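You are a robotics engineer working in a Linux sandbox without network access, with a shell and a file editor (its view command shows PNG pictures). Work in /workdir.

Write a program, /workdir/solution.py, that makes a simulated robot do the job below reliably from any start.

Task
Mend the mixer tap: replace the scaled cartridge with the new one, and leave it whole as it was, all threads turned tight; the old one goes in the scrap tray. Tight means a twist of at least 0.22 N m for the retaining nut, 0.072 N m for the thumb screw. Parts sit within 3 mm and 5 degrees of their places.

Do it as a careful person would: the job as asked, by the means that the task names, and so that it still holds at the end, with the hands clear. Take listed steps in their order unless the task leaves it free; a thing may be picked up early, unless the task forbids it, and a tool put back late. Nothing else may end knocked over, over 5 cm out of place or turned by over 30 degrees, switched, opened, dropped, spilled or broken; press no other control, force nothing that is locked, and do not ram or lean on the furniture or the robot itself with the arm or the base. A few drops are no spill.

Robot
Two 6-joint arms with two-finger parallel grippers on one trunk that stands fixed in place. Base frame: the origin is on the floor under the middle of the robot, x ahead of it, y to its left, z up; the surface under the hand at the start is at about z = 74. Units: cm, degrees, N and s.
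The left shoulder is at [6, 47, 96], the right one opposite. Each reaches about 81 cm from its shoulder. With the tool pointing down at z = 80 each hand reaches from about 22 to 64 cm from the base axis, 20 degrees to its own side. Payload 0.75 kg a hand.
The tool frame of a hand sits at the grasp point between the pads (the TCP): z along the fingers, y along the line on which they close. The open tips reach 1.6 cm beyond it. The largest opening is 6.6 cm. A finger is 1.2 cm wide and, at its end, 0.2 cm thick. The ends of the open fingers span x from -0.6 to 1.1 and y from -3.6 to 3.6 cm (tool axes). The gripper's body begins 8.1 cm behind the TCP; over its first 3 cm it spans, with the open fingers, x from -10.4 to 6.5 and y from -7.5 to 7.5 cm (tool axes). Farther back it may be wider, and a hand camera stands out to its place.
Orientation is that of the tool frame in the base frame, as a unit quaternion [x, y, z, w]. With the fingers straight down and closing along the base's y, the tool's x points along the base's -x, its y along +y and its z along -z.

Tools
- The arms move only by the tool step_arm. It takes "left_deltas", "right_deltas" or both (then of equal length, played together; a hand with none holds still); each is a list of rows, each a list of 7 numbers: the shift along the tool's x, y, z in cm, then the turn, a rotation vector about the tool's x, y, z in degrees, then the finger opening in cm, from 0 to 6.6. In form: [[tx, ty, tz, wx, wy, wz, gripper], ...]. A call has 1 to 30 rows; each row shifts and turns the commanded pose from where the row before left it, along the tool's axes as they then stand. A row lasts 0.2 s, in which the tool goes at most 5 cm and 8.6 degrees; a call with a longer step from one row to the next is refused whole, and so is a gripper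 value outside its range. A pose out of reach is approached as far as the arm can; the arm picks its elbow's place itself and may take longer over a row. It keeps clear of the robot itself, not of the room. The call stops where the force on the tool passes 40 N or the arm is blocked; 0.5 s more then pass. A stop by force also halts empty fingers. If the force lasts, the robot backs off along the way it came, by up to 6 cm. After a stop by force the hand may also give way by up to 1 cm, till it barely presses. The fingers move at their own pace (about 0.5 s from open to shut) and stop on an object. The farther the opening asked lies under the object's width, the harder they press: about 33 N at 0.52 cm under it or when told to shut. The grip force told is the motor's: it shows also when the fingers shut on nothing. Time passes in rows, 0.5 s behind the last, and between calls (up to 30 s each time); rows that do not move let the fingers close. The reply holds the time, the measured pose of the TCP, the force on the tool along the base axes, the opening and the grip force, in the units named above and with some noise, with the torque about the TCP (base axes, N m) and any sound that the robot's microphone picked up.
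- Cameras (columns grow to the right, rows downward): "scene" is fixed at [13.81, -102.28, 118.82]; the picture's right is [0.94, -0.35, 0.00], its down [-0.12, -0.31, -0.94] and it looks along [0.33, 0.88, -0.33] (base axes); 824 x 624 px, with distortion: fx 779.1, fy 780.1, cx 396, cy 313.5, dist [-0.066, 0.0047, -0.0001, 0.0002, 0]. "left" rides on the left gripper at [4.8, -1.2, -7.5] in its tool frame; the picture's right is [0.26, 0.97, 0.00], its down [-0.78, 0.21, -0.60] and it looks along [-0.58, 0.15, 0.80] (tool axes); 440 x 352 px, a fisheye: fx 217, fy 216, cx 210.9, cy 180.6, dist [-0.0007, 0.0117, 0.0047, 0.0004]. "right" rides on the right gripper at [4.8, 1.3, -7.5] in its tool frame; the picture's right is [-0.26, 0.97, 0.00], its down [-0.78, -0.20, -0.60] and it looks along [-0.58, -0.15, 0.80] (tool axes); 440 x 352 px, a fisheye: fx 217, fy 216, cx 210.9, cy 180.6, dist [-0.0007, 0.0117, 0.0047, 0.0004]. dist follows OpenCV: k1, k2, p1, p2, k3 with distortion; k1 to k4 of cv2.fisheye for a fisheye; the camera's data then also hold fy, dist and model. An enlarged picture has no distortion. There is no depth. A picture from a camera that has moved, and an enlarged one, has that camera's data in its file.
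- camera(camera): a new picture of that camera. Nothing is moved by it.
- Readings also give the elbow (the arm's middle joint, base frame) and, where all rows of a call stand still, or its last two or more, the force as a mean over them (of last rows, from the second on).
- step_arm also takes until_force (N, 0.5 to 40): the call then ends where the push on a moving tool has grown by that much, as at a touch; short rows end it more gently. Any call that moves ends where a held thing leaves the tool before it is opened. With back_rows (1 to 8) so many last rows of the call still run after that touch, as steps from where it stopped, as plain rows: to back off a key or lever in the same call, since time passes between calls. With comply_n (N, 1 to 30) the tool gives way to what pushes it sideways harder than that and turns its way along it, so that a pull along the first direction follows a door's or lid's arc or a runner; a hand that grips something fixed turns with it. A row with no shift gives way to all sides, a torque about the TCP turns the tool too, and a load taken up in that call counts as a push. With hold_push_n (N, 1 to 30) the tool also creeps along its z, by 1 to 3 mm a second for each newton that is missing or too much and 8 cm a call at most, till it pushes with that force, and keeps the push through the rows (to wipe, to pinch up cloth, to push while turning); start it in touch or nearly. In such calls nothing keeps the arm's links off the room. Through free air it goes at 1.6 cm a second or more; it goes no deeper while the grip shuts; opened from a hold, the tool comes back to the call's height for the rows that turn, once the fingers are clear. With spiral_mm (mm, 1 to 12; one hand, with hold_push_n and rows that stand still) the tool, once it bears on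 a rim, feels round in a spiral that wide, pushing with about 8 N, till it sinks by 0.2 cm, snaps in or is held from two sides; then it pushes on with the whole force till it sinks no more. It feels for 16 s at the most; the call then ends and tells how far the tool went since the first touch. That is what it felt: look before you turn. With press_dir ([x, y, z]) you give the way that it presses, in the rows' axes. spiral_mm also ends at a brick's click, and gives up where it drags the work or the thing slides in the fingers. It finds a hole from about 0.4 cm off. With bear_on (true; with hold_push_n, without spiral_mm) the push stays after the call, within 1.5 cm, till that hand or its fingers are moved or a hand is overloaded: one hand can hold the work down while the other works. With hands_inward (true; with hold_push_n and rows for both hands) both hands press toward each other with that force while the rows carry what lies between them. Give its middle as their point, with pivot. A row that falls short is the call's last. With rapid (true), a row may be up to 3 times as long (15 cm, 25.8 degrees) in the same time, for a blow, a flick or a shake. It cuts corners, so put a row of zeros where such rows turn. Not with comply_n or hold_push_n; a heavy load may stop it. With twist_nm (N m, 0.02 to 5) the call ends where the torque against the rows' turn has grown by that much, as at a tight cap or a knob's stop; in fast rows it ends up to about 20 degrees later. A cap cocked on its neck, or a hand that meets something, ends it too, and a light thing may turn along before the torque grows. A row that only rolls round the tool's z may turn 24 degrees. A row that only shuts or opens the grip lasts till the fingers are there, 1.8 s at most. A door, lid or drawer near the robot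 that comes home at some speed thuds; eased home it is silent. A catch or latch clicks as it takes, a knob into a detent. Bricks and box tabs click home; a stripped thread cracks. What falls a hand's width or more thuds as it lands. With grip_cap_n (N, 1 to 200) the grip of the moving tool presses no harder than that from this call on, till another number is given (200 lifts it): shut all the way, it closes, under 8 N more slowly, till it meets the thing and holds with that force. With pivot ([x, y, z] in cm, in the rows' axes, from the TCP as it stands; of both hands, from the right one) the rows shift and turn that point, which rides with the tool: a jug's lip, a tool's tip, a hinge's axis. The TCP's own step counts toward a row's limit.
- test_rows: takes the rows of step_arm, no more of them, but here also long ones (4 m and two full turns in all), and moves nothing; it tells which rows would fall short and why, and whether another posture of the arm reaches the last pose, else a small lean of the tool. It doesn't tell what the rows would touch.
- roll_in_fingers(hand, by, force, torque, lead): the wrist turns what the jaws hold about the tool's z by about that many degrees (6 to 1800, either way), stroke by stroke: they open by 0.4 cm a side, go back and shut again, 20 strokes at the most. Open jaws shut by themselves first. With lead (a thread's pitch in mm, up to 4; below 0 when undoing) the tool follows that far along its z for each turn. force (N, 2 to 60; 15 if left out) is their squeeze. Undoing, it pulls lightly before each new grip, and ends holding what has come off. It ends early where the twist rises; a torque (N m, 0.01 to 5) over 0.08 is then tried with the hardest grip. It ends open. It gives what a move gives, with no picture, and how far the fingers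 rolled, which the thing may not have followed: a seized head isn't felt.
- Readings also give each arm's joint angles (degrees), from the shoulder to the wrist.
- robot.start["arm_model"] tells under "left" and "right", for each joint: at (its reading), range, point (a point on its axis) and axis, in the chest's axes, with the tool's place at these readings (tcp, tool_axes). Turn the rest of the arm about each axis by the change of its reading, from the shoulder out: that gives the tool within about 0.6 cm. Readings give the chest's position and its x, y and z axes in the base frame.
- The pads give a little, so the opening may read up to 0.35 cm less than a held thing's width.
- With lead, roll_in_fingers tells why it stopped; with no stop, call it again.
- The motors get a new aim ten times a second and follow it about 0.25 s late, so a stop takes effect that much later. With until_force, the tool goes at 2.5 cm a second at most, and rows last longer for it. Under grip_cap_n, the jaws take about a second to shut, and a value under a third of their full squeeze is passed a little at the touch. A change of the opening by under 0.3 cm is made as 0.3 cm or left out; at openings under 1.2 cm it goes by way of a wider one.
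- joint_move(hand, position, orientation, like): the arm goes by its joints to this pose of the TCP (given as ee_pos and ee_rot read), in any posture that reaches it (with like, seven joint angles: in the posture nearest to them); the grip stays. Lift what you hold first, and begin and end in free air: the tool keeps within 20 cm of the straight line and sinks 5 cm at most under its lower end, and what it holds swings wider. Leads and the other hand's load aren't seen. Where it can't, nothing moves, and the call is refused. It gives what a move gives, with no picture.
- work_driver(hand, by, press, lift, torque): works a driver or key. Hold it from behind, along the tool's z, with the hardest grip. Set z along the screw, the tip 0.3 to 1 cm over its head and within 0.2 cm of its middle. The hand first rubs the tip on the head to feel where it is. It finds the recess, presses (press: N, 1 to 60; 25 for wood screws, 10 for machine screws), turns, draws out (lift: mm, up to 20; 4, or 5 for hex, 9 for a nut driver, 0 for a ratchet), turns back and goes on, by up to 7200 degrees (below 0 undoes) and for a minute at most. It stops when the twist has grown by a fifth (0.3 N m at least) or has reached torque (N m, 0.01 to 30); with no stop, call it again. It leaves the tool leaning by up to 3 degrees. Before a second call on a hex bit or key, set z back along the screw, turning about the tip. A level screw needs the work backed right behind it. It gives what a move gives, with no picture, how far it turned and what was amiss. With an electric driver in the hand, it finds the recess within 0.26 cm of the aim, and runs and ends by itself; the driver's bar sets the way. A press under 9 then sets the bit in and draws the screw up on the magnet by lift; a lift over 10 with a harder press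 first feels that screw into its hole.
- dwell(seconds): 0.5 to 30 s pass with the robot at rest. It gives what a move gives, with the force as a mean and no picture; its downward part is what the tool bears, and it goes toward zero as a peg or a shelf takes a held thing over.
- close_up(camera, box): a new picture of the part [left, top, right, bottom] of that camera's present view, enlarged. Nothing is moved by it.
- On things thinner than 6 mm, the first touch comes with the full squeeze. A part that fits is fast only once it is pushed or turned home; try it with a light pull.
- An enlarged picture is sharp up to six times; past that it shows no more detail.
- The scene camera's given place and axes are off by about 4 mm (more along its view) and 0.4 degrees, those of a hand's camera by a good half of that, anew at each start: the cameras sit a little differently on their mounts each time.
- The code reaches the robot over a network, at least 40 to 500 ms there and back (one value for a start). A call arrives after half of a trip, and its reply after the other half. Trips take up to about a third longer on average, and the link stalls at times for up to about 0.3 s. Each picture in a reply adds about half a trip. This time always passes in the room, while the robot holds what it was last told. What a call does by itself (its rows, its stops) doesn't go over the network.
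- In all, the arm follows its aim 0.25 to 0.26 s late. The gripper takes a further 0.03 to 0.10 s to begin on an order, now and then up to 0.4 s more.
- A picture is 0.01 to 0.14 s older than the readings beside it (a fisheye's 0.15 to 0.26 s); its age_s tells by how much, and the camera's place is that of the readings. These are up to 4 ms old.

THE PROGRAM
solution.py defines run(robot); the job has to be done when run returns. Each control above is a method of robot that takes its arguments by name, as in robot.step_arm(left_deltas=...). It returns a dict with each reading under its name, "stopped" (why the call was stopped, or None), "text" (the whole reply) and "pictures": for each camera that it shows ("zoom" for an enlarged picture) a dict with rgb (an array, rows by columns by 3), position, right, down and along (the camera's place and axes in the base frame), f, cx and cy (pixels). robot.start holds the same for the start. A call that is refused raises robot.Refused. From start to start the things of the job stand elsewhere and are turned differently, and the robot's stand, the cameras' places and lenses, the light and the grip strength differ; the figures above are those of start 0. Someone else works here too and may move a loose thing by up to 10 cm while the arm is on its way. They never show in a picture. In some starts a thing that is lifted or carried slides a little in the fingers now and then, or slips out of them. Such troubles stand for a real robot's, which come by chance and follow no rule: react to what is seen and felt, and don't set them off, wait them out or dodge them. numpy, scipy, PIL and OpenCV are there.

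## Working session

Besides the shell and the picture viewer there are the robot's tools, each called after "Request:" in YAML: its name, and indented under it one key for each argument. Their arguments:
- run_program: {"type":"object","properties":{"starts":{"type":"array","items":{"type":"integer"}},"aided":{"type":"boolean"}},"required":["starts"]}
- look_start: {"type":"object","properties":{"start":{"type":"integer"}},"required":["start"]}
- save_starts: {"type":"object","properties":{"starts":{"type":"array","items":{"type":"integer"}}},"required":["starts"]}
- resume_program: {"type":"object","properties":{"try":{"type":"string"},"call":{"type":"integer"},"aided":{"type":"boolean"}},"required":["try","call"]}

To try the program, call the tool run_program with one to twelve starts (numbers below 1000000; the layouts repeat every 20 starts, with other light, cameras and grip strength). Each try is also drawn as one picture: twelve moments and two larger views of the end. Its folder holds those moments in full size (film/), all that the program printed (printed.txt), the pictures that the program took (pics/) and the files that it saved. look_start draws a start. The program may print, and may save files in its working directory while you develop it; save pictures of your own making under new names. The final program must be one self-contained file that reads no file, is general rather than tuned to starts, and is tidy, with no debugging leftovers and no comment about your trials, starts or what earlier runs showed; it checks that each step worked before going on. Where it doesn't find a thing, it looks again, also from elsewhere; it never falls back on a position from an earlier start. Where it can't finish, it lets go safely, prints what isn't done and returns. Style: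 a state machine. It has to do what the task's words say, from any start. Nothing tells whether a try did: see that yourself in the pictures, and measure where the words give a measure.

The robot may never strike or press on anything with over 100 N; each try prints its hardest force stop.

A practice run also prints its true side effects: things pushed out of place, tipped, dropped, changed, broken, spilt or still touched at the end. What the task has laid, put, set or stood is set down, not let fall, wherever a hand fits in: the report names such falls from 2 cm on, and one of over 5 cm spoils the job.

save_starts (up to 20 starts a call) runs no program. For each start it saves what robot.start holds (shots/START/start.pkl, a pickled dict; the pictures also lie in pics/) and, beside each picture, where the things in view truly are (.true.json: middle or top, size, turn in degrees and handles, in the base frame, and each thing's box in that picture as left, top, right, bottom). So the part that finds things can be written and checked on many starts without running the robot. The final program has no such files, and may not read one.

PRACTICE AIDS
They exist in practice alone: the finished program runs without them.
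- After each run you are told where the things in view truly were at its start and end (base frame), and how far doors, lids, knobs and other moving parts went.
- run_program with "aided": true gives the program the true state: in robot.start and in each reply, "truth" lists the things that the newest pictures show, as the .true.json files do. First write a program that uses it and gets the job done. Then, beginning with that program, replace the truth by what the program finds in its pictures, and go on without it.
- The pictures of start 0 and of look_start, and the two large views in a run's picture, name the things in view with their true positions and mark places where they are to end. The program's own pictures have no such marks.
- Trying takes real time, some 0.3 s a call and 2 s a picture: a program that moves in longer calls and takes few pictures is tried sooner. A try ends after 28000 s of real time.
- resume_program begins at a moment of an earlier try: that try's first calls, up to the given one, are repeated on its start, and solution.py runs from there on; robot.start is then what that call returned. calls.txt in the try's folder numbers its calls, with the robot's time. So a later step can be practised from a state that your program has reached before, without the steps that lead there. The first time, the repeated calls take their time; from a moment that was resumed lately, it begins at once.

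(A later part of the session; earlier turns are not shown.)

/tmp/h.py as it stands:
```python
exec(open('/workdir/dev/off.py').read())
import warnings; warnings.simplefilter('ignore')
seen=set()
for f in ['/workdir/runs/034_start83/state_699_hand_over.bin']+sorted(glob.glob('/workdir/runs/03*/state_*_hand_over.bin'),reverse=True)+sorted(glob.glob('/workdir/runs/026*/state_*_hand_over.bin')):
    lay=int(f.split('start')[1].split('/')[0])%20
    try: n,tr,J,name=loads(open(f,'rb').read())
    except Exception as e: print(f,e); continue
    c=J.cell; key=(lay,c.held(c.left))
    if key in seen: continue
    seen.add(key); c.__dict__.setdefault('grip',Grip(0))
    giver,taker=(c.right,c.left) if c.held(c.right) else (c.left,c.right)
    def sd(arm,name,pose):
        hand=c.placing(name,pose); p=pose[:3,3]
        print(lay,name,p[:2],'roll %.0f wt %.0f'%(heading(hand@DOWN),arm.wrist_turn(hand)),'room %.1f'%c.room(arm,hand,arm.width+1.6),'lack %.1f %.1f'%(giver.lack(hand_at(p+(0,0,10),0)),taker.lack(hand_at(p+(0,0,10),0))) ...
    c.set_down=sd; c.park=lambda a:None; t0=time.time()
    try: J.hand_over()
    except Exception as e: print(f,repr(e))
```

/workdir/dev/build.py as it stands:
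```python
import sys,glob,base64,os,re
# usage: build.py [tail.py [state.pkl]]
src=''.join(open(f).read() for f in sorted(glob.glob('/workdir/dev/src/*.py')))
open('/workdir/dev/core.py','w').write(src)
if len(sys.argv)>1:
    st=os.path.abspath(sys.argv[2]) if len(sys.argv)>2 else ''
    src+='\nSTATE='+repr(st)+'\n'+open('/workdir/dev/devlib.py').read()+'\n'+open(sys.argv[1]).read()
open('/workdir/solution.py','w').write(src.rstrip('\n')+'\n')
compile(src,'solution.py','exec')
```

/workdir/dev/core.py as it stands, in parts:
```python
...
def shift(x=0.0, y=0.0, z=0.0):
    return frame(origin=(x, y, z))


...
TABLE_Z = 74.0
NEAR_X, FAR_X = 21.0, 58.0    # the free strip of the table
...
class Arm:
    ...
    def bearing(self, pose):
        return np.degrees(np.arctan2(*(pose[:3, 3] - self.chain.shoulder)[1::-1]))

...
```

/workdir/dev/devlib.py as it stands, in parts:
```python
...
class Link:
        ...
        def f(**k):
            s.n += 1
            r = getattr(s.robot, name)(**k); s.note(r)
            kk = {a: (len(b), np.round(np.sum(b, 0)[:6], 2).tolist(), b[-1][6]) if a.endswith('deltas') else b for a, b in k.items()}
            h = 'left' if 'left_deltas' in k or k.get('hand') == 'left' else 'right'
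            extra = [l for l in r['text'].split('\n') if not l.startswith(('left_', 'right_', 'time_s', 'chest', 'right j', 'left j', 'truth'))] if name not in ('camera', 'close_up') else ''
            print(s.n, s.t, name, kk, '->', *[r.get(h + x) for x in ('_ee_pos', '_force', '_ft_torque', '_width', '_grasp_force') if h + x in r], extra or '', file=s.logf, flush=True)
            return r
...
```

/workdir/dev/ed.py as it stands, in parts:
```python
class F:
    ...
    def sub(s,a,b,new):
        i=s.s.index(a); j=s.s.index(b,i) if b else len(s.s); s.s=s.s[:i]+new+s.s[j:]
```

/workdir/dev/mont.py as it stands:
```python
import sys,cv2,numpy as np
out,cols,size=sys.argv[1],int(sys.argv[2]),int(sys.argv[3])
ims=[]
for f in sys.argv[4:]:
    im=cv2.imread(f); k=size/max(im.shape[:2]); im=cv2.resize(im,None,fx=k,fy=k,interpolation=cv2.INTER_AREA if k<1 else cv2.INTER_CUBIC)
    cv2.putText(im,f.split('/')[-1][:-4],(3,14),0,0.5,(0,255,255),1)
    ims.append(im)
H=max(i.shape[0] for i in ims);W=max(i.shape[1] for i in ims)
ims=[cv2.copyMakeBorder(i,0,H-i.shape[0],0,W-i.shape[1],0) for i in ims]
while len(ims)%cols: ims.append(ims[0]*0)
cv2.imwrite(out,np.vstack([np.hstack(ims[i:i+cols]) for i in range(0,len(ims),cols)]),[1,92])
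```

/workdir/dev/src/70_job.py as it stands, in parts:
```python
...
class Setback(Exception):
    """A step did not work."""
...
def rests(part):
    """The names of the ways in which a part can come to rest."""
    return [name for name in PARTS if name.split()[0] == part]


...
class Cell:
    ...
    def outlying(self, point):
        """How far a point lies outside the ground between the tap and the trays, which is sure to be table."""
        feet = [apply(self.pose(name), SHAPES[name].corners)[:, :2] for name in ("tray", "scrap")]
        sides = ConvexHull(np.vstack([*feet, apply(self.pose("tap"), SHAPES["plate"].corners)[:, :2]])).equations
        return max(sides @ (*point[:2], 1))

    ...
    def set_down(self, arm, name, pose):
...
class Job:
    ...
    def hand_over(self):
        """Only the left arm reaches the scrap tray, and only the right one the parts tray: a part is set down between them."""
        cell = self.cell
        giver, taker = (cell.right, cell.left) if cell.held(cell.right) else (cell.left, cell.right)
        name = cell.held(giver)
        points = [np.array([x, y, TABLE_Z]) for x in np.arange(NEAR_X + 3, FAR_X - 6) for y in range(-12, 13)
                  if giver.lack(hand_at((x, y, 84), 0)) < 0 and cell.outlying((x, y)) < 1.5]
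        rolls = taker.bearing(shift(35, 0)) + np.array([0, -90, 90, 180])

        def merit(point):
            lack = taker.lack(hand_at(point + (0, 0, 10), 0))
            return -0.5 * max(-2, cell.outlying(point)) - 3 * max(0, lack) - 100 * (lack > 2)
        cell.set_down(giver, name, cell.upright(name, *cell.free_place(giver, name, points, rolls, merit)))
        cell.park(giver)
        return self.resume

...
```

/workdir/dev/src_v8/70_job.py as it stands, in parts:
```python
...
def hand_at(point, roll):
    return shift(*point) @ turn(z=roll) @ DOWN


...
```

```bash
cd /workdir/dev; python3 - <<'E'
from ed import F
with F('src/70_job.py') as f:
    f.sub('''        points = [np.array([x, y, TABLE_Z]) for x in np.arange(NEAR_X + 3''','''        cell.set_down(giver, name''','''
        def lack(arm, point):
            return arm.lack(hand_at(point + (0, 0, 10), 0))

        def merit(point):
            return -0.5 * max(-2, cell.outlying(point)) - 3 * max(0, lack(taker, point))
        grid = [np.array([x, y, TABLE_Z]) for x in np.arange(NEAR_X + 3, FAR_X - 6) for y in range(-12, 13)]
        points = [point for point in grid if lack(giver, point) < 0 and lack(taker, point) < 2 and cell.outlying(point) < 1.5]
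        if not points:
            raise Setback("there is no place that both arms reach")
        rolls = taker.bearing(shift(35, 0)) + np.array([0] if name in rests("old") else [0, -90, 90])
''')
E
python3 chk.py; python3 build.py; python3 /tmp/h.py; grep -n "def hand_over" -A24 src/70_job.py
```

```text
long lines []
3 cover [33.  5.] roll 148 wt -154 room 1.5 lack -9.1 0.3 out 0.9 3.3s
14 old [25. -8.] roll -58 wt -122 room 3.6 lack -15.4 -0.4 out -0.3 3.9s
13 old [27. -8.] roll -58 wt -120 room 2.6 lack -14.2 0.2 out 1.3 3.5s
3 old [34.  3.] roll -58 wt -119 room 3.8 lack -1.1 -6.8 out -0.6 2.3s
2 old [29. -7.] roll -58 wt -119 room 2.1 lack -12.3 0.0 out 0.9 2.9s
7 old [31.  4.] roll -58 wt -122 room 4.0 lack -2.0 -8.8 out -2.8 3.6s
5 old [30.  3.] roll -58 wt -123 room 3.7 lack -3.2 -8.4 out -2.0 2.9s
4 old [30.  4.] roll -58 wt -123 room 3.8 lack -1.7 -9.3 out -3.0 2.9s
17 old [33.  1.] roll -58 wt -119 room 3.7 lack -3.6 -5.3 out -2.3 2.1s
16 old [28.  1.] roll -58 wt -124 room 3.5 lack -5.3 -7.6 out -2.9 3.0s
15 old on its side [30.  1.] roll -58 wt -121 room 3.8 lack -4.8 -6.7 out -2.5 2.4s
12 old [30.  2.] roll -58 wt -122 room 4.0 lack -4.2 -7.6 out -2.8 3.0s
11 old on its side [30. -1.] roll -58 wt -120 room 4.0 lack -7.2 -5.0 out -2.8 2.4s
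9 old [31.  3.] roll -58 wt -122 room 3.9 lack -2.9 -8.0 out -2.4 2.5s
6 old [29.  7.] roll -58 wt -125 room 3.5 lack -0.2 -12.4 out -1.7 2.6s
1 old [27. -4.] roll -58 wt -122 room 3.3 lack -10.2 -3.5 out 1.4 2.1s
0 old [32.  3.] roll -58 wt -121 room 3.5 lack -1.8 -7.5 out 0.1 1.8s
10 old [29.  7.] roll -58 wt -125 room 1.9 lack -0.1 -12.3 out 0.6 2.3s
18 old [31. -1.] roll -58 wt -120 room 3.7 lack -5.9 -4.5 out -2.2 2.1s
19 old [29.  3.] roll -58 wt -124 room 3.8 lack -3.5 -8.9 out -2.4 2.6s
809:    def hand_over(self):
810-        """Only the left arm reaches the scrap tray, and only the right one the parts tray: a part is set down between them."""
811-        cell = self.cell
812-        giver, taker = (cell.right, cell.left) if cell.held(cell.right) else (cell.left, cell.right)
813-        name = cell.held(giver)
814-
815-        def lack(arm, point):
816-            return arm.lack(hand_at(point + (0, 0, 10), 0))
817-
818-        def merit(point):
819-            return -0.5 * max(-2, cell.outlying(point)) - 3 * max(0, lack(taker, point))
820-        grid = [np.array([x, y, TABLE_Z]) for x in np.arange(NEAR_X + 3, FAR_X - 6) for y in range(-12, 13)]
821-        points = [point for point in grid if lack(giver, point) < 0 and lack(taker, point) < 2 and cell.outlying(point) < 1.5]
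822-        if not points:
823-            raise Setback("there is no place that both arms reach")
824-        rolls = taker.bearing(shift(35, 0)) + np.array([0] if name in rests("old") else [0, -90, 90])
825-        cell.set_down(giver, name, cell.upright(name, *cell.free_place(giver, name, points, rolls, merit)))
826-        cell.park(giver)
827-        return self.resume
828-
829-    def take_over(self):
830-        self.take(self.cell.found("old"))
831-        return self.resume
832-
833-    def scrap(self):
```

```bash
cd /workdir; python3 dev/build.py dev/tail.py runs/034_start83/state_699_hand_over.bin; tail -5 solution.py; sed -n 697,701p runs/034_start83/calls.txt | cut -c1-150
```

```text
    if STATE:
        L.n, tr, J, name = loads(open(STATE, 'rb').read(), L); L.truth = {**tr, **L.truth}; J.patience = 100; J.cell.__dict__.setdefault('grip', Grip(0)); J.cell.swings = itertools.cycle((70, -70, 0)); return getattr(J, name)
    J = Job(L); return J.survey
def run(robot):
    state = begin(robot); drive(J, state)
697 1257.0 s step_arm
698 1258.8 s step_arm
699 1259.2 s close_up
700 1270.2 s step_arm
701 1270.6 s close_up
```

Request:
resume_program:
  try: "034_start83"
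  call: 699
  aided: true

```text
start 83: the program ran to its end; ended at 1442 s after 111 calls; force stops 0; side effects: none; picture: runs/035_start83/film.png
truly, at the start (base frame, cm): mixer body middle [41.6, -12.6, 80.7], turned -159.0 degrees; new cartridge middle [53.4, -53.6, 77.7], turned -87.0 degrees; mixer lever middle [41.1, -11.3, 90.7], turned -159.0 degrees; dome shroud middle [42.3, -14.4, 87.8], turned -159.0 degrees; screw cover middle [42.3, -14.4, 92.2], turned -159.0 degrees; scrap top [45.0, 18.3, 74.4], turned -62.0 degrees; scrap tray middle [45.0, 18.3, 75.5], turned -62.0 degrees
truly, at the end (base frame, cm): mixer body middle [41.6, -12.6, 80.7], turned -159.0 degrees; new cartridge middle [42.4, -14.4, 87.7], turned -160.0 degrees; mixer lever middle [41.2, -11.3, 90.7], turned -160.0 degrees; dome shroud middle [42.3, -14.4, 87.8], turned -161.0 degrees; screw cover middle [42.3, -14.4, 92.2], turned 169.0 degrees; scaled cartridge middle [45.5, 17.0, 77.7], turned -127.0 degrees; scrap top [45.0, 18.3, 74.4], turned -62.0 degrees; brown parts tray middle [45.1, -46.0, 74.8], turned -87.0 degrees; scrap tray middle [45.0, 18.3, 75.5], turned -62.0 degrees
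end 810 ['new', 'nut', 'dome', 'lever', 'screw', 'cover']
```

```bash
cd /workdir; python3 dev/build.py; cp -r dev/src dev/src_v13; (cd dev; python3 chk.py); wc solution.py; grep -n "truth\|open(\|imwrite\|print(" solution.py; python3 -m pyflakes solution.py 2>&1 | head; ls runs/035_start83 | head -60 | tr '\n' ' '
```

```text
long lines []
 1955 11139 96737 solution.py
1714:            print(f"{state.__name__}: {setback}")
1950:        print("Not done:", *["the old cartridge is not in the scrap tray;"] * (not self.scrapped),
python3.13: No module named pyflakes
701.pkl 701_cover.jpg 711.pkl 711_cover.jpg 717.pkl 717_cover.jpg 719.pkl 719_cover.jpg 734.pkl 734_cover.jpg 737.pkl 737_cover.jpg 738.pkl 738_tap.jpg 739.pkl 739_screw.jpg 741.pkl 741_cover.jpg 805.pkl 805_cover.jpg 807.pkl 807_tap.jpg 808.pkl 808_lever.jpg calls.txt calls_log.txt film film.png log.txt pics printed.txt solution.py state_699_hand_over.bin state_713_fetch.bin state_713_resume.bin state_734_fit.bin state_734_resume.bin state_790_fasten.bin state_805_resume.bin state_805_straighten.bin state_808_finish.bin 
```

```bash
cd /workdir/dev; cat src/10_geometry.py src/20_belief.py src/30_shapes.py
```

```text
# ---------------------------------------------------------------- frames

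def frame(rotation=np.eye(3), origin=(0, 0, 0)):
    result = np.eye(4)
    result[:3, :3] = rotation
    result[:3, 3] = origin
    return result


def shift(x=0.0, y=0.0, z=0.0):
    return frame(origin=(x, y, z))


def turn(x=0.0, y=0.0, z=0.0):
    return frame(cv2.Rodrigues(np.radians(np.array([x, y, z], float)))[0])


def invert(pose):
    return frame(pose[:3, :3].T, -pose[:3, :3].T @ pose[:3, 3])


def apply(pose, points):
    return np.asarray(points) @ pose[:3, :3].T + pose[:3, 3]


def from_twist(twist):
    return shift(*twist[:3]) @ turn(*twist[3:])


def to_twist(pose):
    return np.r_[pose[:3, 3], Rotation.from_matrix(pose[:3, :3]).as_rotvec(degrees=True)]


def carry(pose):
    """The matrix that restates a twist of a frame as the twist of another frame fixed in it at `pose`."""
    x, y, z = np.radians(pose[:3, 3])
    back = pose[:3, :3].T
    return np.block([[back, back @ np.array([[0, z, -y], [-z, 0, x], [y, -x, 0]])], [np.zeros((3, 3)), back]])


def heading(pose):
    return np.degrees(np.arctan2(pose[1, 0], pose[0, 0]))


def wrap(angle, period=360.0):
    return (angle + period / 2) % period - period / 2


def norm(vector):
    return float(np.linalg.norm(vector))


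DOWN = turn(y=180)


def hand_at(point, roll):
    return shift(*point) @ turn(z=roll) @ DOWN


def leans(hand):
    return hand[2, 2] > -0.93


class Chain:
    """Kinematics of one arm, from the model that the robot gives of itself."""
    JOINTS = [0, 1, 3, 4, 5, 6]
    SPARE = 1.4    # reach that is left unused: a stretched arm is hard to steer

    def __init__(self, start, side):
        model = start["arm_model"][side]
        chest = np.array(start["chest position"])
        self.home = np.array(model["at"])[self.JOINTS]
        self.limits = np.array(model["range"])[self.JOINTS]
        self.points = np.array(model["point"])[self.JOINTS] + chest
        axes = np.array(model["axis"])[self.JOINTS]
        self.axes = axes / np.linalg.norm(axes, axis=1, keepdims=True)
        self.tool = frame(Rotation.from_matrix(np.array(model["tool_axes"]).T).as_matrix(), model["tcp"] + chest)
        self.shoulder = self.points[1]
        self.wrist = apply(invert(self.tool), self.points[4])
        self.reach = norm(self.points[2] - self.points[1]) + norm(self.points[4] - self.points[2]) - self.SPARE

    def forward(self, joints):
        """The tool's pose, and its twist per degree of each joint."""
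        pose, axes, points = np.eye(4), [], []
        for axis, point, angle in zip(self.axes, self.points, joints - self.home):
            axes.append(pose[:3, :3] @ axis)
            points.append(apply(pose, point))
            step = turn(*(axis * angle))
            step[:3, 3] = point - step[:3, :3] @ point
            pose = pose @ step
        pose = pose @ self.tool
        sweep = np.radians(np.cross(axes, pose[:3, 3] - np.array(points)))
        return pose, np.vstack([(sweep @ pose[:3, :3]).T, (np.array(axes) @ pose[:3, :3]).T])

    def inverse(self, pose, joints):
        joints = np.array(joints, float)
        for _ in range(40):
            at, jacobian = self.forward(joints)
            step = np.linalg.solve(jacobian.T @ jacobian + 1e-6 * np.eye(6), jacobian.T @ to_twist(invert(at) @ pose))
            joints += step / max(1.0, np.abs(step).max() / 15)
            if np.abs(step).max() < 1e-3:
                break
        return joints


# ---------------------------------------------------------------- what is known of every pose

class Belief:
    """A Kalman filter over a tree of frames: the arms with their errors, the cameras and the things of the job.

    An arm is the branch "base" (its stand), "joints" (the reading, bent by unknown joint offsets), the tool
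    itself (a little slack that changes with posture) and "eye" (the camera on its mount).
    """
    SLACK = np.array([0.03, 0.03, 0.03, 0.08, 0.08, 0.08])

    def __init__(self):
        self.covariance = np.zeros((0, 0))
        self.block, self.parent, self.local = {}, {}, {}
        self.chains, self.offsets, self.readings = {}, {}, {}

    def put(self, name, parent, pose, sigma):
        """Enters a frame, forgetting what was known of it."""
        if name not in self.block:
            size = len(self.covariance)
            self.block[name] = slice(size, size + 6)
            self.covariance = np.pad(self.covariance, (0, 6))
        self.covariance[self.block[name]] = 0
        self.covariance[:, self.block[name]] = 0
        self.parent[name], self.local[name] = parent, pose
        self.loosen(name, sigma)

    def loosen(self, name, doubt):
        """Adds to a frame's uncertainty: six sigmas, or a covariance."""
        self.covariance[self.block[name], self.block[name]] += np.diag(np.square(doubt)) if np.ndim(doubt) == 1 else doubt

    def add_arm(self, side, chain, mount):
        self.chains[side], self.offsets[side + " joints"] = chain, np.zeros(6)
        self.put(side + " base", None, shift(*chain.shoulder), [0.6, 0.6, 0.3, 0.25, 0.25, 0.1])
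        self.put(side + " joints", side + " base", None, [0.8, 1.0, 1.2, 2.0, 3.0, 3.0])
        self.put(side, side + " joints", np.eye(4), self.SLACK)
        self.put(side + " eye", side, mount, [0.15, 0.15, 0.2, 0.25, 0.25, 0.25])

    def read(self, side, pose, joints):
        """Takes a new reading of an arm; what was known of its slack fades as the posture changes."""
        if side in self.readings:
            travel = norm((joints - self.readings[side][1]) * [1, 1, 1, 0.5, 0.5, 0.2])
            keep = np.exp(-travel / 25)
            self.local[side] = from_twist(keep * to_twist(self.local[side]))
            self.covariance[self.block[side]] *= keep
            self.covariance[:, self.block[side]] *= keep
            self.loosen(side, self.SLACK * np.sqrt(1 - keep ** 2))
        self.readings[side] = pose, joints

    def world(self, name):
        """A frame's pose in the base frame, and how its twist depends on the filter's errors."""
        if name is None:
            return np.eye(4), np.zeros((6, len(self.covariance)))
        local, own = self.local[name], np.eye(6)
        if name in self.offsets:
            side = name.split()[0]
            chain, (reading, joints) = self.chains[side], self.readings[side]
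            bent, own = chain.forward(joints + self.offsets[name])
            local = shift(*-chain.shoulder) @ bent @ invert(chain.forward(joints)[0]) @ reading
        pose, jacobian = self.world(self.parent[name])
        jacobian = carry(local) @ jacobian
        jacobian[:, self.block[name]] += own
        return pose @ local, jacobian

    def relative(self, name, seen_from):
        (pose, jacobian), (origin, origin_jacobian) = self.world(name), self.world(seen_from)
        pose = invert(origin) @ pose
        return pose, jacobian - carry(pose) @ origin_jacobian

    def pose(self, name, seen_from=None):
        return self.relative(name, seen_from)[0]

    def spread(self, name, seen_from=None):
        jacobian = self.relative(name, seen_from)[1]
        return jacobian @ self.covariance @ jacobian.T

    def attach(self, name, parent, sigma):
        """Makes a thing ride with another frame from now on, where it is now."""
        pose, jacobian = self.relative(name, parent)
        change = np.eye(len(self.covariance))
        change[self.block[name]] = jacobian
        self.covariance = change @ self.covariance @ change.T
        self.parent[name], self.local[name] = parent, pose
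        self.loosen(name, sigma)

    def update(self, name, seen_from, information, pull):
        """Takes in a measurement of a relative pose, given as the cost e'He/2 - g'e of its twist e."""
        jacobian = self.relative(name, seen_from)[1]
        cross = self.covariance @ jacobian.T
        gain = cross @ np.linalg.inv(np.eye(6) + information @ jacobian @ cross)
        self.covariance -= gain @ information @ cross.T
        self.covariance = (self.covariance + self.covariance.T) / 2
        correction = gain @ pull
        for other, block in self.block.items():
            if other in self.offsets:
                self.offsets[other] += correction[block]
            else:
                self.local[other] = self.local[other] @ from_twist(correction[block])

    def snapshot(self):
        return copy.deepcopy(vars(self))

    def restore(self, snapshot):
        vars(self).update(copy.deepcopy(snapshot))

    def know(self, name, seen_from, pose, sigma):
        """Takes in that a frame stands at `pose`; an infinite sigma leaves that part free."""
        information = np.diag(1 / np.square(sigma))
        self.update(name, seen_from, information, information @ to_twist(invert(self.pose(name, seen_from)) @ pose))


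# ---------------------------------------------------------------- shapes

ANY = (0.0, 0.0, 0.0)
COOL = (-1.0, 0.0, 1.0)
RED = (1.0, -1.0, 0.0)
BRASS = (0.5, 0.5, -1.0)
BROWN = (1.5, -2.3, 0.5)
DARK = (-0.33, -0.33, -0.33)


def prism(outline, bottom, top):
    return [(x, y, z) for x, y in outline for z in (bottom, top)]


def oblong(half_x, half_y, y=0.0):
    return [(-half_x, y - half_y), (half_x, y - half_y), (half_x, y + half_y), (-half_x, y + half_y)]


def ring(radius, count=24):
    angles = np.arange(count) * 2 * np.pi / count
    return radius * np.c_[np.cos(angles), np.sin(angles)]


def tinted(rows, tint):
    """Edge points, with that tint for those of unknown look."""
    return np.c_[rows[:, :9], np.where(rows[:, 9:].any(axis=1)[:, None], rows[:, 9:], tint)]


class Shape:
    """The edges that a thing shows and the convex solids that it hides others with, in its own frame.

    An edge point is a row of place, direction, outward side and tint: the mix of log colours in which the
    inside is stronger than the outside, or ANY for an edge of unknown look. The thing looks the same after a
    turn by `period` degrees (0: after any turn), and is told from what it stands on by its marked edges.
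    A `rough` shape is so many times less exact than the others.
    """
    rest = np.eye(4)    # where the frame of the upright thing lies in this one

    def __init__(self, period=0, rough=1.0):
        self.period, self.rough = period, rough
        self.rows, self.marked, self.walls, self.solids, self.corners = [], [], [], [], np.zeros((0, 3))

    def solid(self, points):
        self.solids.append(np.unique(ConvexHull(points).equations.round(6), axis=0))
        self.corners = np.vstack([self.corners, points])
        return self

    def mark(self, tint, last=1):
        """Marks the edges that were added last."""
        self.marked += [tinted(rows, tint) for rows in self.rows[-last:]]
        return self

    def marks(self, eye):
        return np.vstack(self.marked)

    def line(self, a, b, outward, tint=ANY, step=0.2):
        self.rows.append(self.segment(a, b, outward, tint, step))
        return self

    @staticmethod
    def segment(a, b, outward, tint, step):
        a, b = np.array(a, float), np.array(b, float)
        count = max(2, int(norm(b - a) / step))
        along = (np.arange(count)[:, None] + 1) / (count + 1)
        return np.c_[a + (b - a) * along, np.tile(np.r_[(b - a) / norm(b - a), outward, tint], (count, 1))]

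    def loop(self, outline, z, tint=ANY, step=0.2, corner=0.0):
        for a, b in zip(np.array(outline), np.roll(outline, -1, axis=0)):
            x, y = along = (b - a) / norm(b - a)
            self.line((*(a + corner * along), z), (*(b - corner * along), z), (y, -x, 0), tint, step)
        return self

    def circle(self, radius, z, tint=ANY, centre=(0, 0), face=0):
        unit = ring(1.0, int(np.clip(radius * 30, 16, 60)))
        zero = np.zeros(len(unit))
        self.rows.append(np.c_[centre + radius * unit, zero + z, -unit[:, 1], unit[:, 0], zero, unit, zero + face,
                               np.tile(tint, (len(unit), 1))])
        return self

    def round(self, bottom, top, radius, top_radius=None, tint=None):
        """A cylinder or cone about the z axis; with a tint, its outline counts as an edge."""
        top_radius = top_radius or radius
        if tint is not None:
            self.walls.append((bottom, top, radius, top_radius, tint))
        return self.solid([(*p, bottom) for p in ring(radius)] + [(*p, top) for p in ring(top_radius)])

    def edges(self, eye):
        rows = list(self.rows)
        for bottom, top, radius, top_radius, tint in self.walls:
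            reach = radius + (top_radius - radius) * (eye[2] - bottom) / (top - bottom)
            if abs(reach) < norm(eye[:2]):
                for side in (-1, 1):
                    angle = np.arctan2(eye[1], eye[0]) + side * np.arccos(reach / norm(eye[:2]))
                    out = np.array([np.cos(angle), np.sin(angle)])
                    rows.append(self.segment((*out * radius, bottom), (*out * top_radius, top), (*out, 0), tint, 0.15))
        return np.vstack(rows)

    def distance(self, points, most=4.0):
        points = points[np.all((points > self.corners.min(axis=0) - most) & (points < self.corners.max(axis=0) + most), axis=1)]
        return min((points @ planes[:, :3].T + planes[:, 3]).max(axis=1).min(initial=most) for planes in self.solids)

    def hides(self, points, eye, margin):
        hidden = np.zeros(len(points), bool)
        for planes in self.solids:
            height = points @ planes[:, :3].T + planes[:, 3] - margin
            rate = (eye - points) @ planes[:, :3].T + 1e-12
            crossing = -height / rate
            enter = np.where(rate < 0, crossing, 0).max(axis=1)
            hidden |= np.maximum(enter, 0) < np.minimum(np.where(rate > 0, crossing, 1).min(axis=1), 1)
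        return hidden


class Tipped(Shape):
    """A shape that has fallen over toward +y by `tilt` degrees, with the point `middle` cm up its axis over the origin."""

    def __init__(self, whole, tilt, middle, tint):
        super().__init__(360 if tilt % 180 else whole.period, 2)
        rest = turn(x=-tilt) @ shift(z=-middle)
        self.whole, self.tint, self.rest = whole, tint, shift(z=-apply(rest, whole.corners)[:, 2].min()) @ rest
        self.corners, self.solids = apply(self.rest, whole.corners), [planes @ invert(self.rest) for planes in whole.solids]

    def marks(self, eye):
        rows = self.edges(eye)
        return tinted(rows[self.on_outline(rows, eye)], self.tint)

    def on_outline(self, rows, eye):
        return ~self.hides(2 * (rows[:, :3] + 0.05 * rows[:, 6:9]) - eye, eye, 0)

    def edges(self, eye):
        """The edges of the whole shape; tinted ones only where they stand against the ground."""
        rows, axes = self.whole.edges(apply(invert(self.rest), eye)), self.rest[:3, :3].T
        rows = np.c_[apply(self.rest, rows[:, :3]), rows[:, 3:6] @ axes, rows[:, 6:9] @ axes, rows[:, 9:]]
        return rows[self.on_outline(rows, eye) | ~rows[:, 9:].any(axis=1)]


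def finger_shape(width):
    shape = Shape()
    for side in (-1, 1):
        def at(x, y, z):
            return x, side * (width / 2 + y), z
        shape.solid([at(x, y, z) for z, xs, ys in ((1.6, (-0.15, 0.87), (0, 0.25)), (-1.5, (-1.25, 1.45), (0.25, 1.55)),
                                                   (-6, (-2.8, 2.3), (0.6, 3.5))) for x in xs for y in ys])
        shape.line(at(0.863, 0.274, 1.4), at(1.447, 1.545, -1.5), (1, side, 0), DARK)
        if width > 3.7:
            shape.line(at(0.05, 0, 1.6), at(0.7, 0, 1.6), (0, -side, 0.3), DARK, 0.1)
            shape.line(at(-0.268, 0.025, 1.3), at(-1.238, 0.293, -1.5), (-0.3, -side, 0), DARK)
    return shape


@cache
def hand_points(width):
    """Points on the fingers as they begin to shut, on the camera, the gripper's body and the wrist."""
    fingers = np.reshape([finger_shape(width - shut).corners for shut in (0, 0.7, 1.3)], (6, 3, 4, 3))
    between = (fingers[:, 1:] + fingers[:, :-1]) / 2
    body = [(x, y, z - 1.5 * (x < -6)) for x in np.linspace(-10.4, 6.5, 7) for y in np.linspace(-7.5, 7.5, 6) for z in (-8.1, -11)]
    camera = prism([(x, y) for x in (3.5, 6.5) for y in (-3, 0, 3)], -8, -6.6)
    wrist = prism(ring(4.5, 8), -14, -18) + prism(ring(4.5, 8), -21, -24)
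    return np.vstack([fingers.reshape(-1, 3), between.reshape(-1, 3), body, camera, wrist])


def tray_shape(half_x, half_y, height, period, tint, mark):
    shape = Shape(period, 10).loop(oblong(half_x, half_y), height - 0.2, tint, 0.5, 1.8).mark(mark, 4)
    for side in (-1, 1):
        shape.solid(prism([(side * x, y) for x in (half_x - 0.4, half_x - 0.1) for y in (-half_y, half_y)], 0, height - 0.2))
        shape.solid(prism([(x, side * y) for y in (half_y - 0.4, half_y - 0.1) for x in (-half_x, half_x)], 0, height - 0.2))
    return shape


def tap_shape(rough):
    shape = Shape(180, rough).loop(oblong(8.0, 7.5), 0.37, COOL, 0.3).mark(COOL, 4).solid(prism(oblong(7.9, 7.4), 0, 0.3))
    shape.solid(prism(oblong(4.7, 3.7), 0.4, 4.2)).round(4, 12.3, 2.52)
    return shape.solid(prism(oblong(1.7, 5.8, -5.8), 6, 10.5)) if rough == 1 else shape


def lever_shape():
    shape = Shape(360).round(0, 2.2, 2.05, 1.97).solid([(x, y, z + rise) for x in (-1.1, 1.1) for z in (1.4, 1.95)
                                                        for y, rise in ((-1.5, 0), (-8.7, 0.75))])
    for side in (-1, 1):
        shape.line((side * 1.15, -2.4, 2), (side * 1.04, -6.5, 2.4), (side, 0, 0))
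    shape.circle(1.96, 2.2).mark(COOL, 3)
    return shape.circle(0.28, 2.27).circle(0.225, 2.15, COOL, (0.5, -3.07)).circle(0.225, 2.15, RED, (-0.5, -3.07))


def cartridge_shape(tint, mark):
    shape = Shape(180).round(0, 3.35, 1.74, tint=tint).circle(1.74, 3.35).circle(1.74, 0.05, tint).mark(mark, 2)
    shape.round(3.35, 4.72, 1.195, tint=ANY).circle(1.195, 3.5).circle(1.195, 4.72).mark(np.negative(mark))
    shape.loop(oblong(0.27, 0.27), 6.55, DARK, 0.1).mark(DARK, 4)
    shape.solid(prism(oblong(0.5, 0.5), 4.7, 6.55)).loop(oblong(0.5, 0.5), 6.6, ANY, 0.1).loop(oblong(0.5, 0.5), 4.72, ANY, 0.1)
    for side in (-1, 1):
        shape.solid(prism([(side * x, y) for x in (1.65, 2.0) for y in (-0.38, 0.38)], 2.7, 3.45))
        shape.line((side * 2.0, -0.38, 3.45), (side * 2.0, 0.38, 3.45), (side, 0, 0), ANY, 0.05).mark(mark)
        shape.line((side * 1.65, -0.38, 3.45), (side * 1.65, 0.38, 3.45), (-side, 0, 0), ANY, 0.08)
        for y in (-0.38, 0.38):
            shape.line((side * 1.7, y, 3.45), (side * 2.0, y, 3.45), (0, np.sign(y), 0), ANY, 0.05)
    return shape


def whole_lever():
    shape = Shape(360).round(0, 2.2, 2.05, tint=ANY).circle(2.08, 0, face=-1).circle(2.0, 2.15, face=1).circle(0.74, 0, face=-1)
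    shape.solid([(x, y, z + rise) for z in (1.5, 1.95) for y, rise, half in ((-1.5, 0, 1.05), (-8.7, 0.85, 0.9))
                 for x in (-half, half)])
    for side in (-1, 1):
        shape.line((side * 1.12, -2.4, 1.66), (side * 0.95, -8.2, 2.48), (side, 0, 0))
    return shape.line((-0.5, -8.74, 2.5), (0.5, -8.74, 2.5), (0, -1, 0), step=0.1)


def whole_cartridge(tint):
    shape = Shape().round(0, 3.35, 1.74, tint=tint).round(3.35, 4.72, 1.195, tint=ANY).round(4.72, 6.6, 0.6)
    return shape.circle(1.74, 0, tint, face=-1).circle(1.74, 3.35, face=1).circle(1.195, 4.72, face=1)


def whole_screw():
    shape = Shape().round(0, 0.82, 0.79, tint=BRASS).round(-0.98, 0, 0.2, tint=BRASS)
    return shape.circle(0.79, 0, BRASS, face=-1).circle(0.79, 0.82, BRASS, face=1).circle(0.2, -0.98, face=-1)


def skirt(mouth, radius, height, tint):
    """The wall of a cap that is open below."""
    shape = Shape().circle(radius, 0, face=-1).circle(mouth, 0.12).circle(radius, height, face=1)
    shape.walls.append((0, height, radius, radius, tint))
    for sector in zip(ring(1.0, 16), np.roll(ring(1.0, 16), 1, axis=0)):
        shape.solid(prism([*np.multiply(sector, mouth + 0.07), *np.multiply(sector, radius)], 0, height))
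    return shape


WHOLE_NUT = skirt(2.03, 2.33, 1.55, BRASS).round(1.3, 1.55, 2.2).circle(1.27, 1.3).circle(1.27, 1.55)
WHOLE_DOME = skirt(2.45, 2.63, 1.65, ANY).round(2.55, 2.65, 2.13).circle(1.32, 2.6).circle(2.13, 2.52, face=1)
WHOLE_COVER = skirt(0.86, 1.18, 1.28, ANY).round(1.05, 1.38, 1.0).circle(0.84, 1.05)

TABLE_Z = 74.0
NEAR_X, FAR_X = 21.0, 58.0    # the free strip of the table
FLOOR = 0.4

SHAPES = {
    "plate": tap_shape(10),
    "tap": tap_shape(1),
    "neck": Shape().round(0, 0.9, 2.0).circle(2.63, 0).circle(2.025, 0.9, BRASS),
    "tray": tray_shape(12.6, 12.6, 1.6, 90, ANY, BROWN),
    "holder": Shape().round(0, 1.3, 1.2, tint=COOL).circle(1.2, 1.3, COOL).circle(1.2, 0, COOL).circle(0.24, 1.2, DARK),
    "scrap": tray_shape(7.5, 6, 3, 180, RED, RED),
    "cover": Shape().round(0, 1.28, 1.195, 1.165, ANY).circle(1.165, 1.28).mark(COOL).circle(1.195, 0),
    "screw": Shape().round(0, 0.77, 0.79, tint=BRASS).circle(0.79, 0.77).mark(BRASS).circle(0.69, 0.9),
    "lever": lever_shape(),
    "dome": (Shape().round(0, 1.65, 2.64).round(1.65, 2.52, 2.64, 2.13)
             .circle(2.64, 1.65).circle(2.13, 2.52).mark(COOL).circle(1.32, 2.7)),
    "nut": Shape().round(0, 1.6, 2.33).circle(2.33, 1.6).mark(BRASS).circle(1.27, 1.6).mark(DARK),
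    "old": cartridge_shape(ANY, BRASS),
    "new": cartridge_shape(COOL, COOL),
    "old on its side": Tipped(whole_cartridge(BRASS), 90, 4.5, ANY),
    "new on its side": Tipped(whole_cartridge(COOL), 90, 4.5, ANY),
    "nut on edge": Tipped(WHOLE_NUT, 90, 0.8, BRASS),
    "nut on its head": Tipped(WHOLE_NUT, 180, 0, BRASS),
    "dome on edge": Tipped(WHOLE_DOME, 90, 0.9, COOL),
    "dome on its head": Tipped(WHOLE_DOME, 180, 0, COOL),
    "cover on edge": Tipped(WHOLE_COVER, 90, 0.75, DARK),
    "cover on its head": Tipped(WHOLE_COVER, 180, 0, COOL),
    "lever on end": Tipped(whole_lever(), 90, 1.1, COOL),
    "lever on its back": Tipped(whole_lever(), 177, 1.1, COOL),
    "screw on its tip": Tipped(whole_screw(), 0, 0.5, BRASS),
    "screw aslant": Tipped(whole_screw(), 58, 0.5, BRASS),
    "screw on its side": Tipped(whole_screw(), 90, 0.5, BRASS),
    "screw on its head": Tipped(whole_screw(), 180, 0.5, BRASS),
}
```

```bash
cd /workdir/runs/035_start83; cut -c1-170 log.txt | sed -n 12,80p; python3 ../../dev/mont.py /tmp/m.jpg 3 500 717_cover.jpg 741_cover.jpg 805_cover.jpg
```

```text
[714 1298s] approach right cover -90
[714 1298s]   choose_grip right cover -90 -> [210   0   0] wt 148 room 1.7
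[717 1309s]    fit cover OK n 68 share 0.76 0.76 sur 2.1 [-0.02 -0.07 -0.13 -0.11  0.25 -0.  ]
[717 1309s]    truth cover [33.3, 4.7, 74.7] [74.0, 75.4] yaw 88.0 tilt 0 | belief [33.19  4.67 73.98] yaw 4 tilt 0.0
[717 1309s]   choose_grip right cover 210 -> [210   0   0] wt 148 room 1.7
[719 1312s]    fit cover OK n 68 share 0.84 0.82 sur 2.8 [-0.01  0.05 -0.02 -0.21  0.36 -0.  ]
[719 1312s]    truth cover [33.3, 4.7, 74.7] [74.0, 75.4] yaw 88.0 tilt 0 | belief [33.18  4.69 73.98] yaw 4 tilt 0.0
[726 1322s]   settle 1.6 -> True [-0.12 -0.02 -0.12  0.22 -0.35  0.19] elbow 40
[727 1323s]   close_on right cover -> p[33.12  4.64 75.73] F[-1.6 -1.5  0.7] Tz -0.02 q6 -145.4 w 2.19 32.7  
[732 1330s]   creep 0.5 15 -> True p[33.07  4.57 76.32] F[ 8.3 17.5 -3.4] Tz 0.02 q6 -157.6 w 2.19 33.0  
[734 1332s]    fit cover OK n 48 share 0.88 0.89 sur 2.6 [-0.05  0.    0.01 -0.49  1.51  0.  ]
[734 1332s]    truth cover [33.3, 4.6, 76.7] [76.0, 77.4] yaw 101.0 tilt 0 | belief [33.22  4.59 75.92] yaw 16 tilt 1.0
[734 1332s]   lift right cover 1.2 -> [ 0.06 -0.01  1.74] [ 0.02  0.   -1.  ]
[734 1332s] == STATE resume ['new', 'nut', 'dome', 'lever', 'screw'] 109 MB 22:36:51
[734 1332s] == STATE fit ['new', 'nut', 'dome', 'lever', 'screw'] 109 MB 22:36:51
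[734 1332s] mount right cover tap 17.5 -68.73 0.15
[737 1346s]    fit cover OK n 48 share 0.88 0.90 sur 1.1 [-0.02  0.01 -0.02  0.03  0.34  0.02]
[737 1346s]    truth cover [43.5, -17.7, 96.0] [95.3, 96.8] yaw 170.0 tilt 2 | belief [ 43.53 -17.63  95.24] yaw 86 tilt 0.4
[738 1346s]    fit tap OK n 159 share 1.00 sur 1.2 [-0.03 -0.05  0.09 -0.14  0.04  0.02]
[738 1346s]    fit screw OK n 53 share 0.68 sur 0.7 [ 0.01  0.02  0.02 -0.05 -0.02 -0.  ]
[739 1346s]    fit screw OK n 53 share 0.68 sur 0.6 [ 0.    0.01  0.02 -0.06 -0.05 -0.  ]
[739 1346s]    fit lever OK n 107 share 0.61 sur 2.8 [ 0.    0.03 -0.2  -0.01 -0.12 -0.02]
[739 1346s]    truth screw [42.3, -14.4, 91.5] [90.5, 92.4] yaw 179.0 tilt 0 | belief [ 42.32 -14.31  91.54] yaw -159 tilt 0.0
[741 1351s]    fit cover OK n 48 share 0.94 sur 0.8 [-0.    0.   -0.   -0.12  0.31 -0.  ]
[741 1351s]    truth cover [42.1, -14.4, 94.7] [94.0, 95.5] yaw 170.0 tilt 1 | belief [ 42.12 -14.34  93.98] yaw 85 tilt 0.3
[755 1369s]   settle 1.74 0.04 -> True [ 0.04  0.04 -0.07  0.09  0.08  0.28] elbow 72
[762 1378s]   creep -1.03 5 1.74 -> False p[ 42.46 -14.39  93.9 ] F[-9.5 -7.7 -0.8] Tz -0.01 q6 112.3 w 2.19 32.7  
[764 1380s]   settle 1.74 0.04 -> True [-0.02  0.01 -0.17 -0.01 -0.26 -0.27] elbow 72
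[769 1386s]   creep -0.65 5 1.74 -> False p[ 42.54 -14.32  94.04] F[-10.5  -8.2  -1.4] Tz -0.01 q6 112.0 w 2.19 33.1  
[781 1401s]   settle 1.74 0.04 -> True [-0.02  0.03  0.16 -0.2   0.29  0.13] elbow 72
[786 1407s]   creep -1.12 5 1.74 -> True p[ 42.39 -14.34  93.3 ] F[-6.8 -6.8  1.9] Tz 0.01 q6 112.5 w 2.19 33.0  
[790 1412s]   creep -0.37 5 -> False p[ 42.4  -14.34  93.3 ] F[-9.5 -8.1  2.1] Tz 0.0 q6 112.4 w 2.19 32.5  
[790 1412s] == STATE fasten ['new', 'nut', 'dome', 'lever', 'screw', 'cover'] 112 MB 22:38:19
[792 1415s]   settle 1.6 0.25 -> True [ 0.01 -0.04 -0.13  0.2  -0.07 -0.12] elbow 70
[794 1417s]   settle 1.6 0.08 -> True [ 0.   -0.07  0.07  0.27 -0.39 -0.13] elbow 70
[801 1426s]   creep -1.6 4 1.6 -> False p[ 42.54 -14.57  94.66] F[-3.  -2.1  4.6] Tz 0.02 q6 112.6 w 0.59 0.3  
[802 1429s]   ** right p[ 42.53 -14.63  94.65] F[-4.2 -5.3 -2.7] Tz -0.02 q6 112.8 w 0.58 0.0  heard: snap
[802 1429s]   press 12 -> p[ 42.53 -14.63  94.65] F[-4.2 -5.3 -2.7] Tz -0.02 q6 112.8 w 0.58 0.0  heard: snap
[805 1432s]    fit cover OK n 67 share 0.99 sur 2.0 [ 0.02 -0.01 -0.03  0.67 -0.1  -0.  ]
[805 1432s]    truth cover [42.3, -14.4, 92.2] [91.5, 92.9] yaw 169.0 tilt 0 | belief [ 42.32 -14.31  91.53] yaw -159 tilt 0.2
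[805 1432s] == STATE resume ['new', 'nut', 'dome', 'lever', 'screw', 'cover'] 112 MB 22:38:40
[805 1432s] == STATE straighten ['new', 'nut', 'dome', 'lever', 'screw', 'cover'] 112 MB 22:38:40
[807 1435s]    fit tap OK n 153 share 1.00 sur 1.1 [-0.02 -0.03  0.12 -0.16 -0.04  0.  ]
[807 1435s]    fit lever OK n 115 share 0.63 sur 1.9 [-0.    0.04  0.02 -0.18  0.    0.34]
[808 1435s]    fit lever OK n 115 share 0.62 sur 1.0 [-0.    0.02  0.   -0.04  0.02 -0.03]
[808 1435s]    truth lever [41.2, -11.3, 90.7] [89.2, 92.1] yaw -160.0 tilt 0 | belief [ 42.32 -14.31  89.24] yaw -159 tilt 0.2
[808 1435s]   lever_angle right -> -0.39339935162780965 truth -160.0 -159.0
[808 1435s] == STATE finish ['new', 'nut', 'dome', 'lever', 'screw', 'cover'] 112 MB 22:38:45
[810 1442s] == END 22:38:49
```

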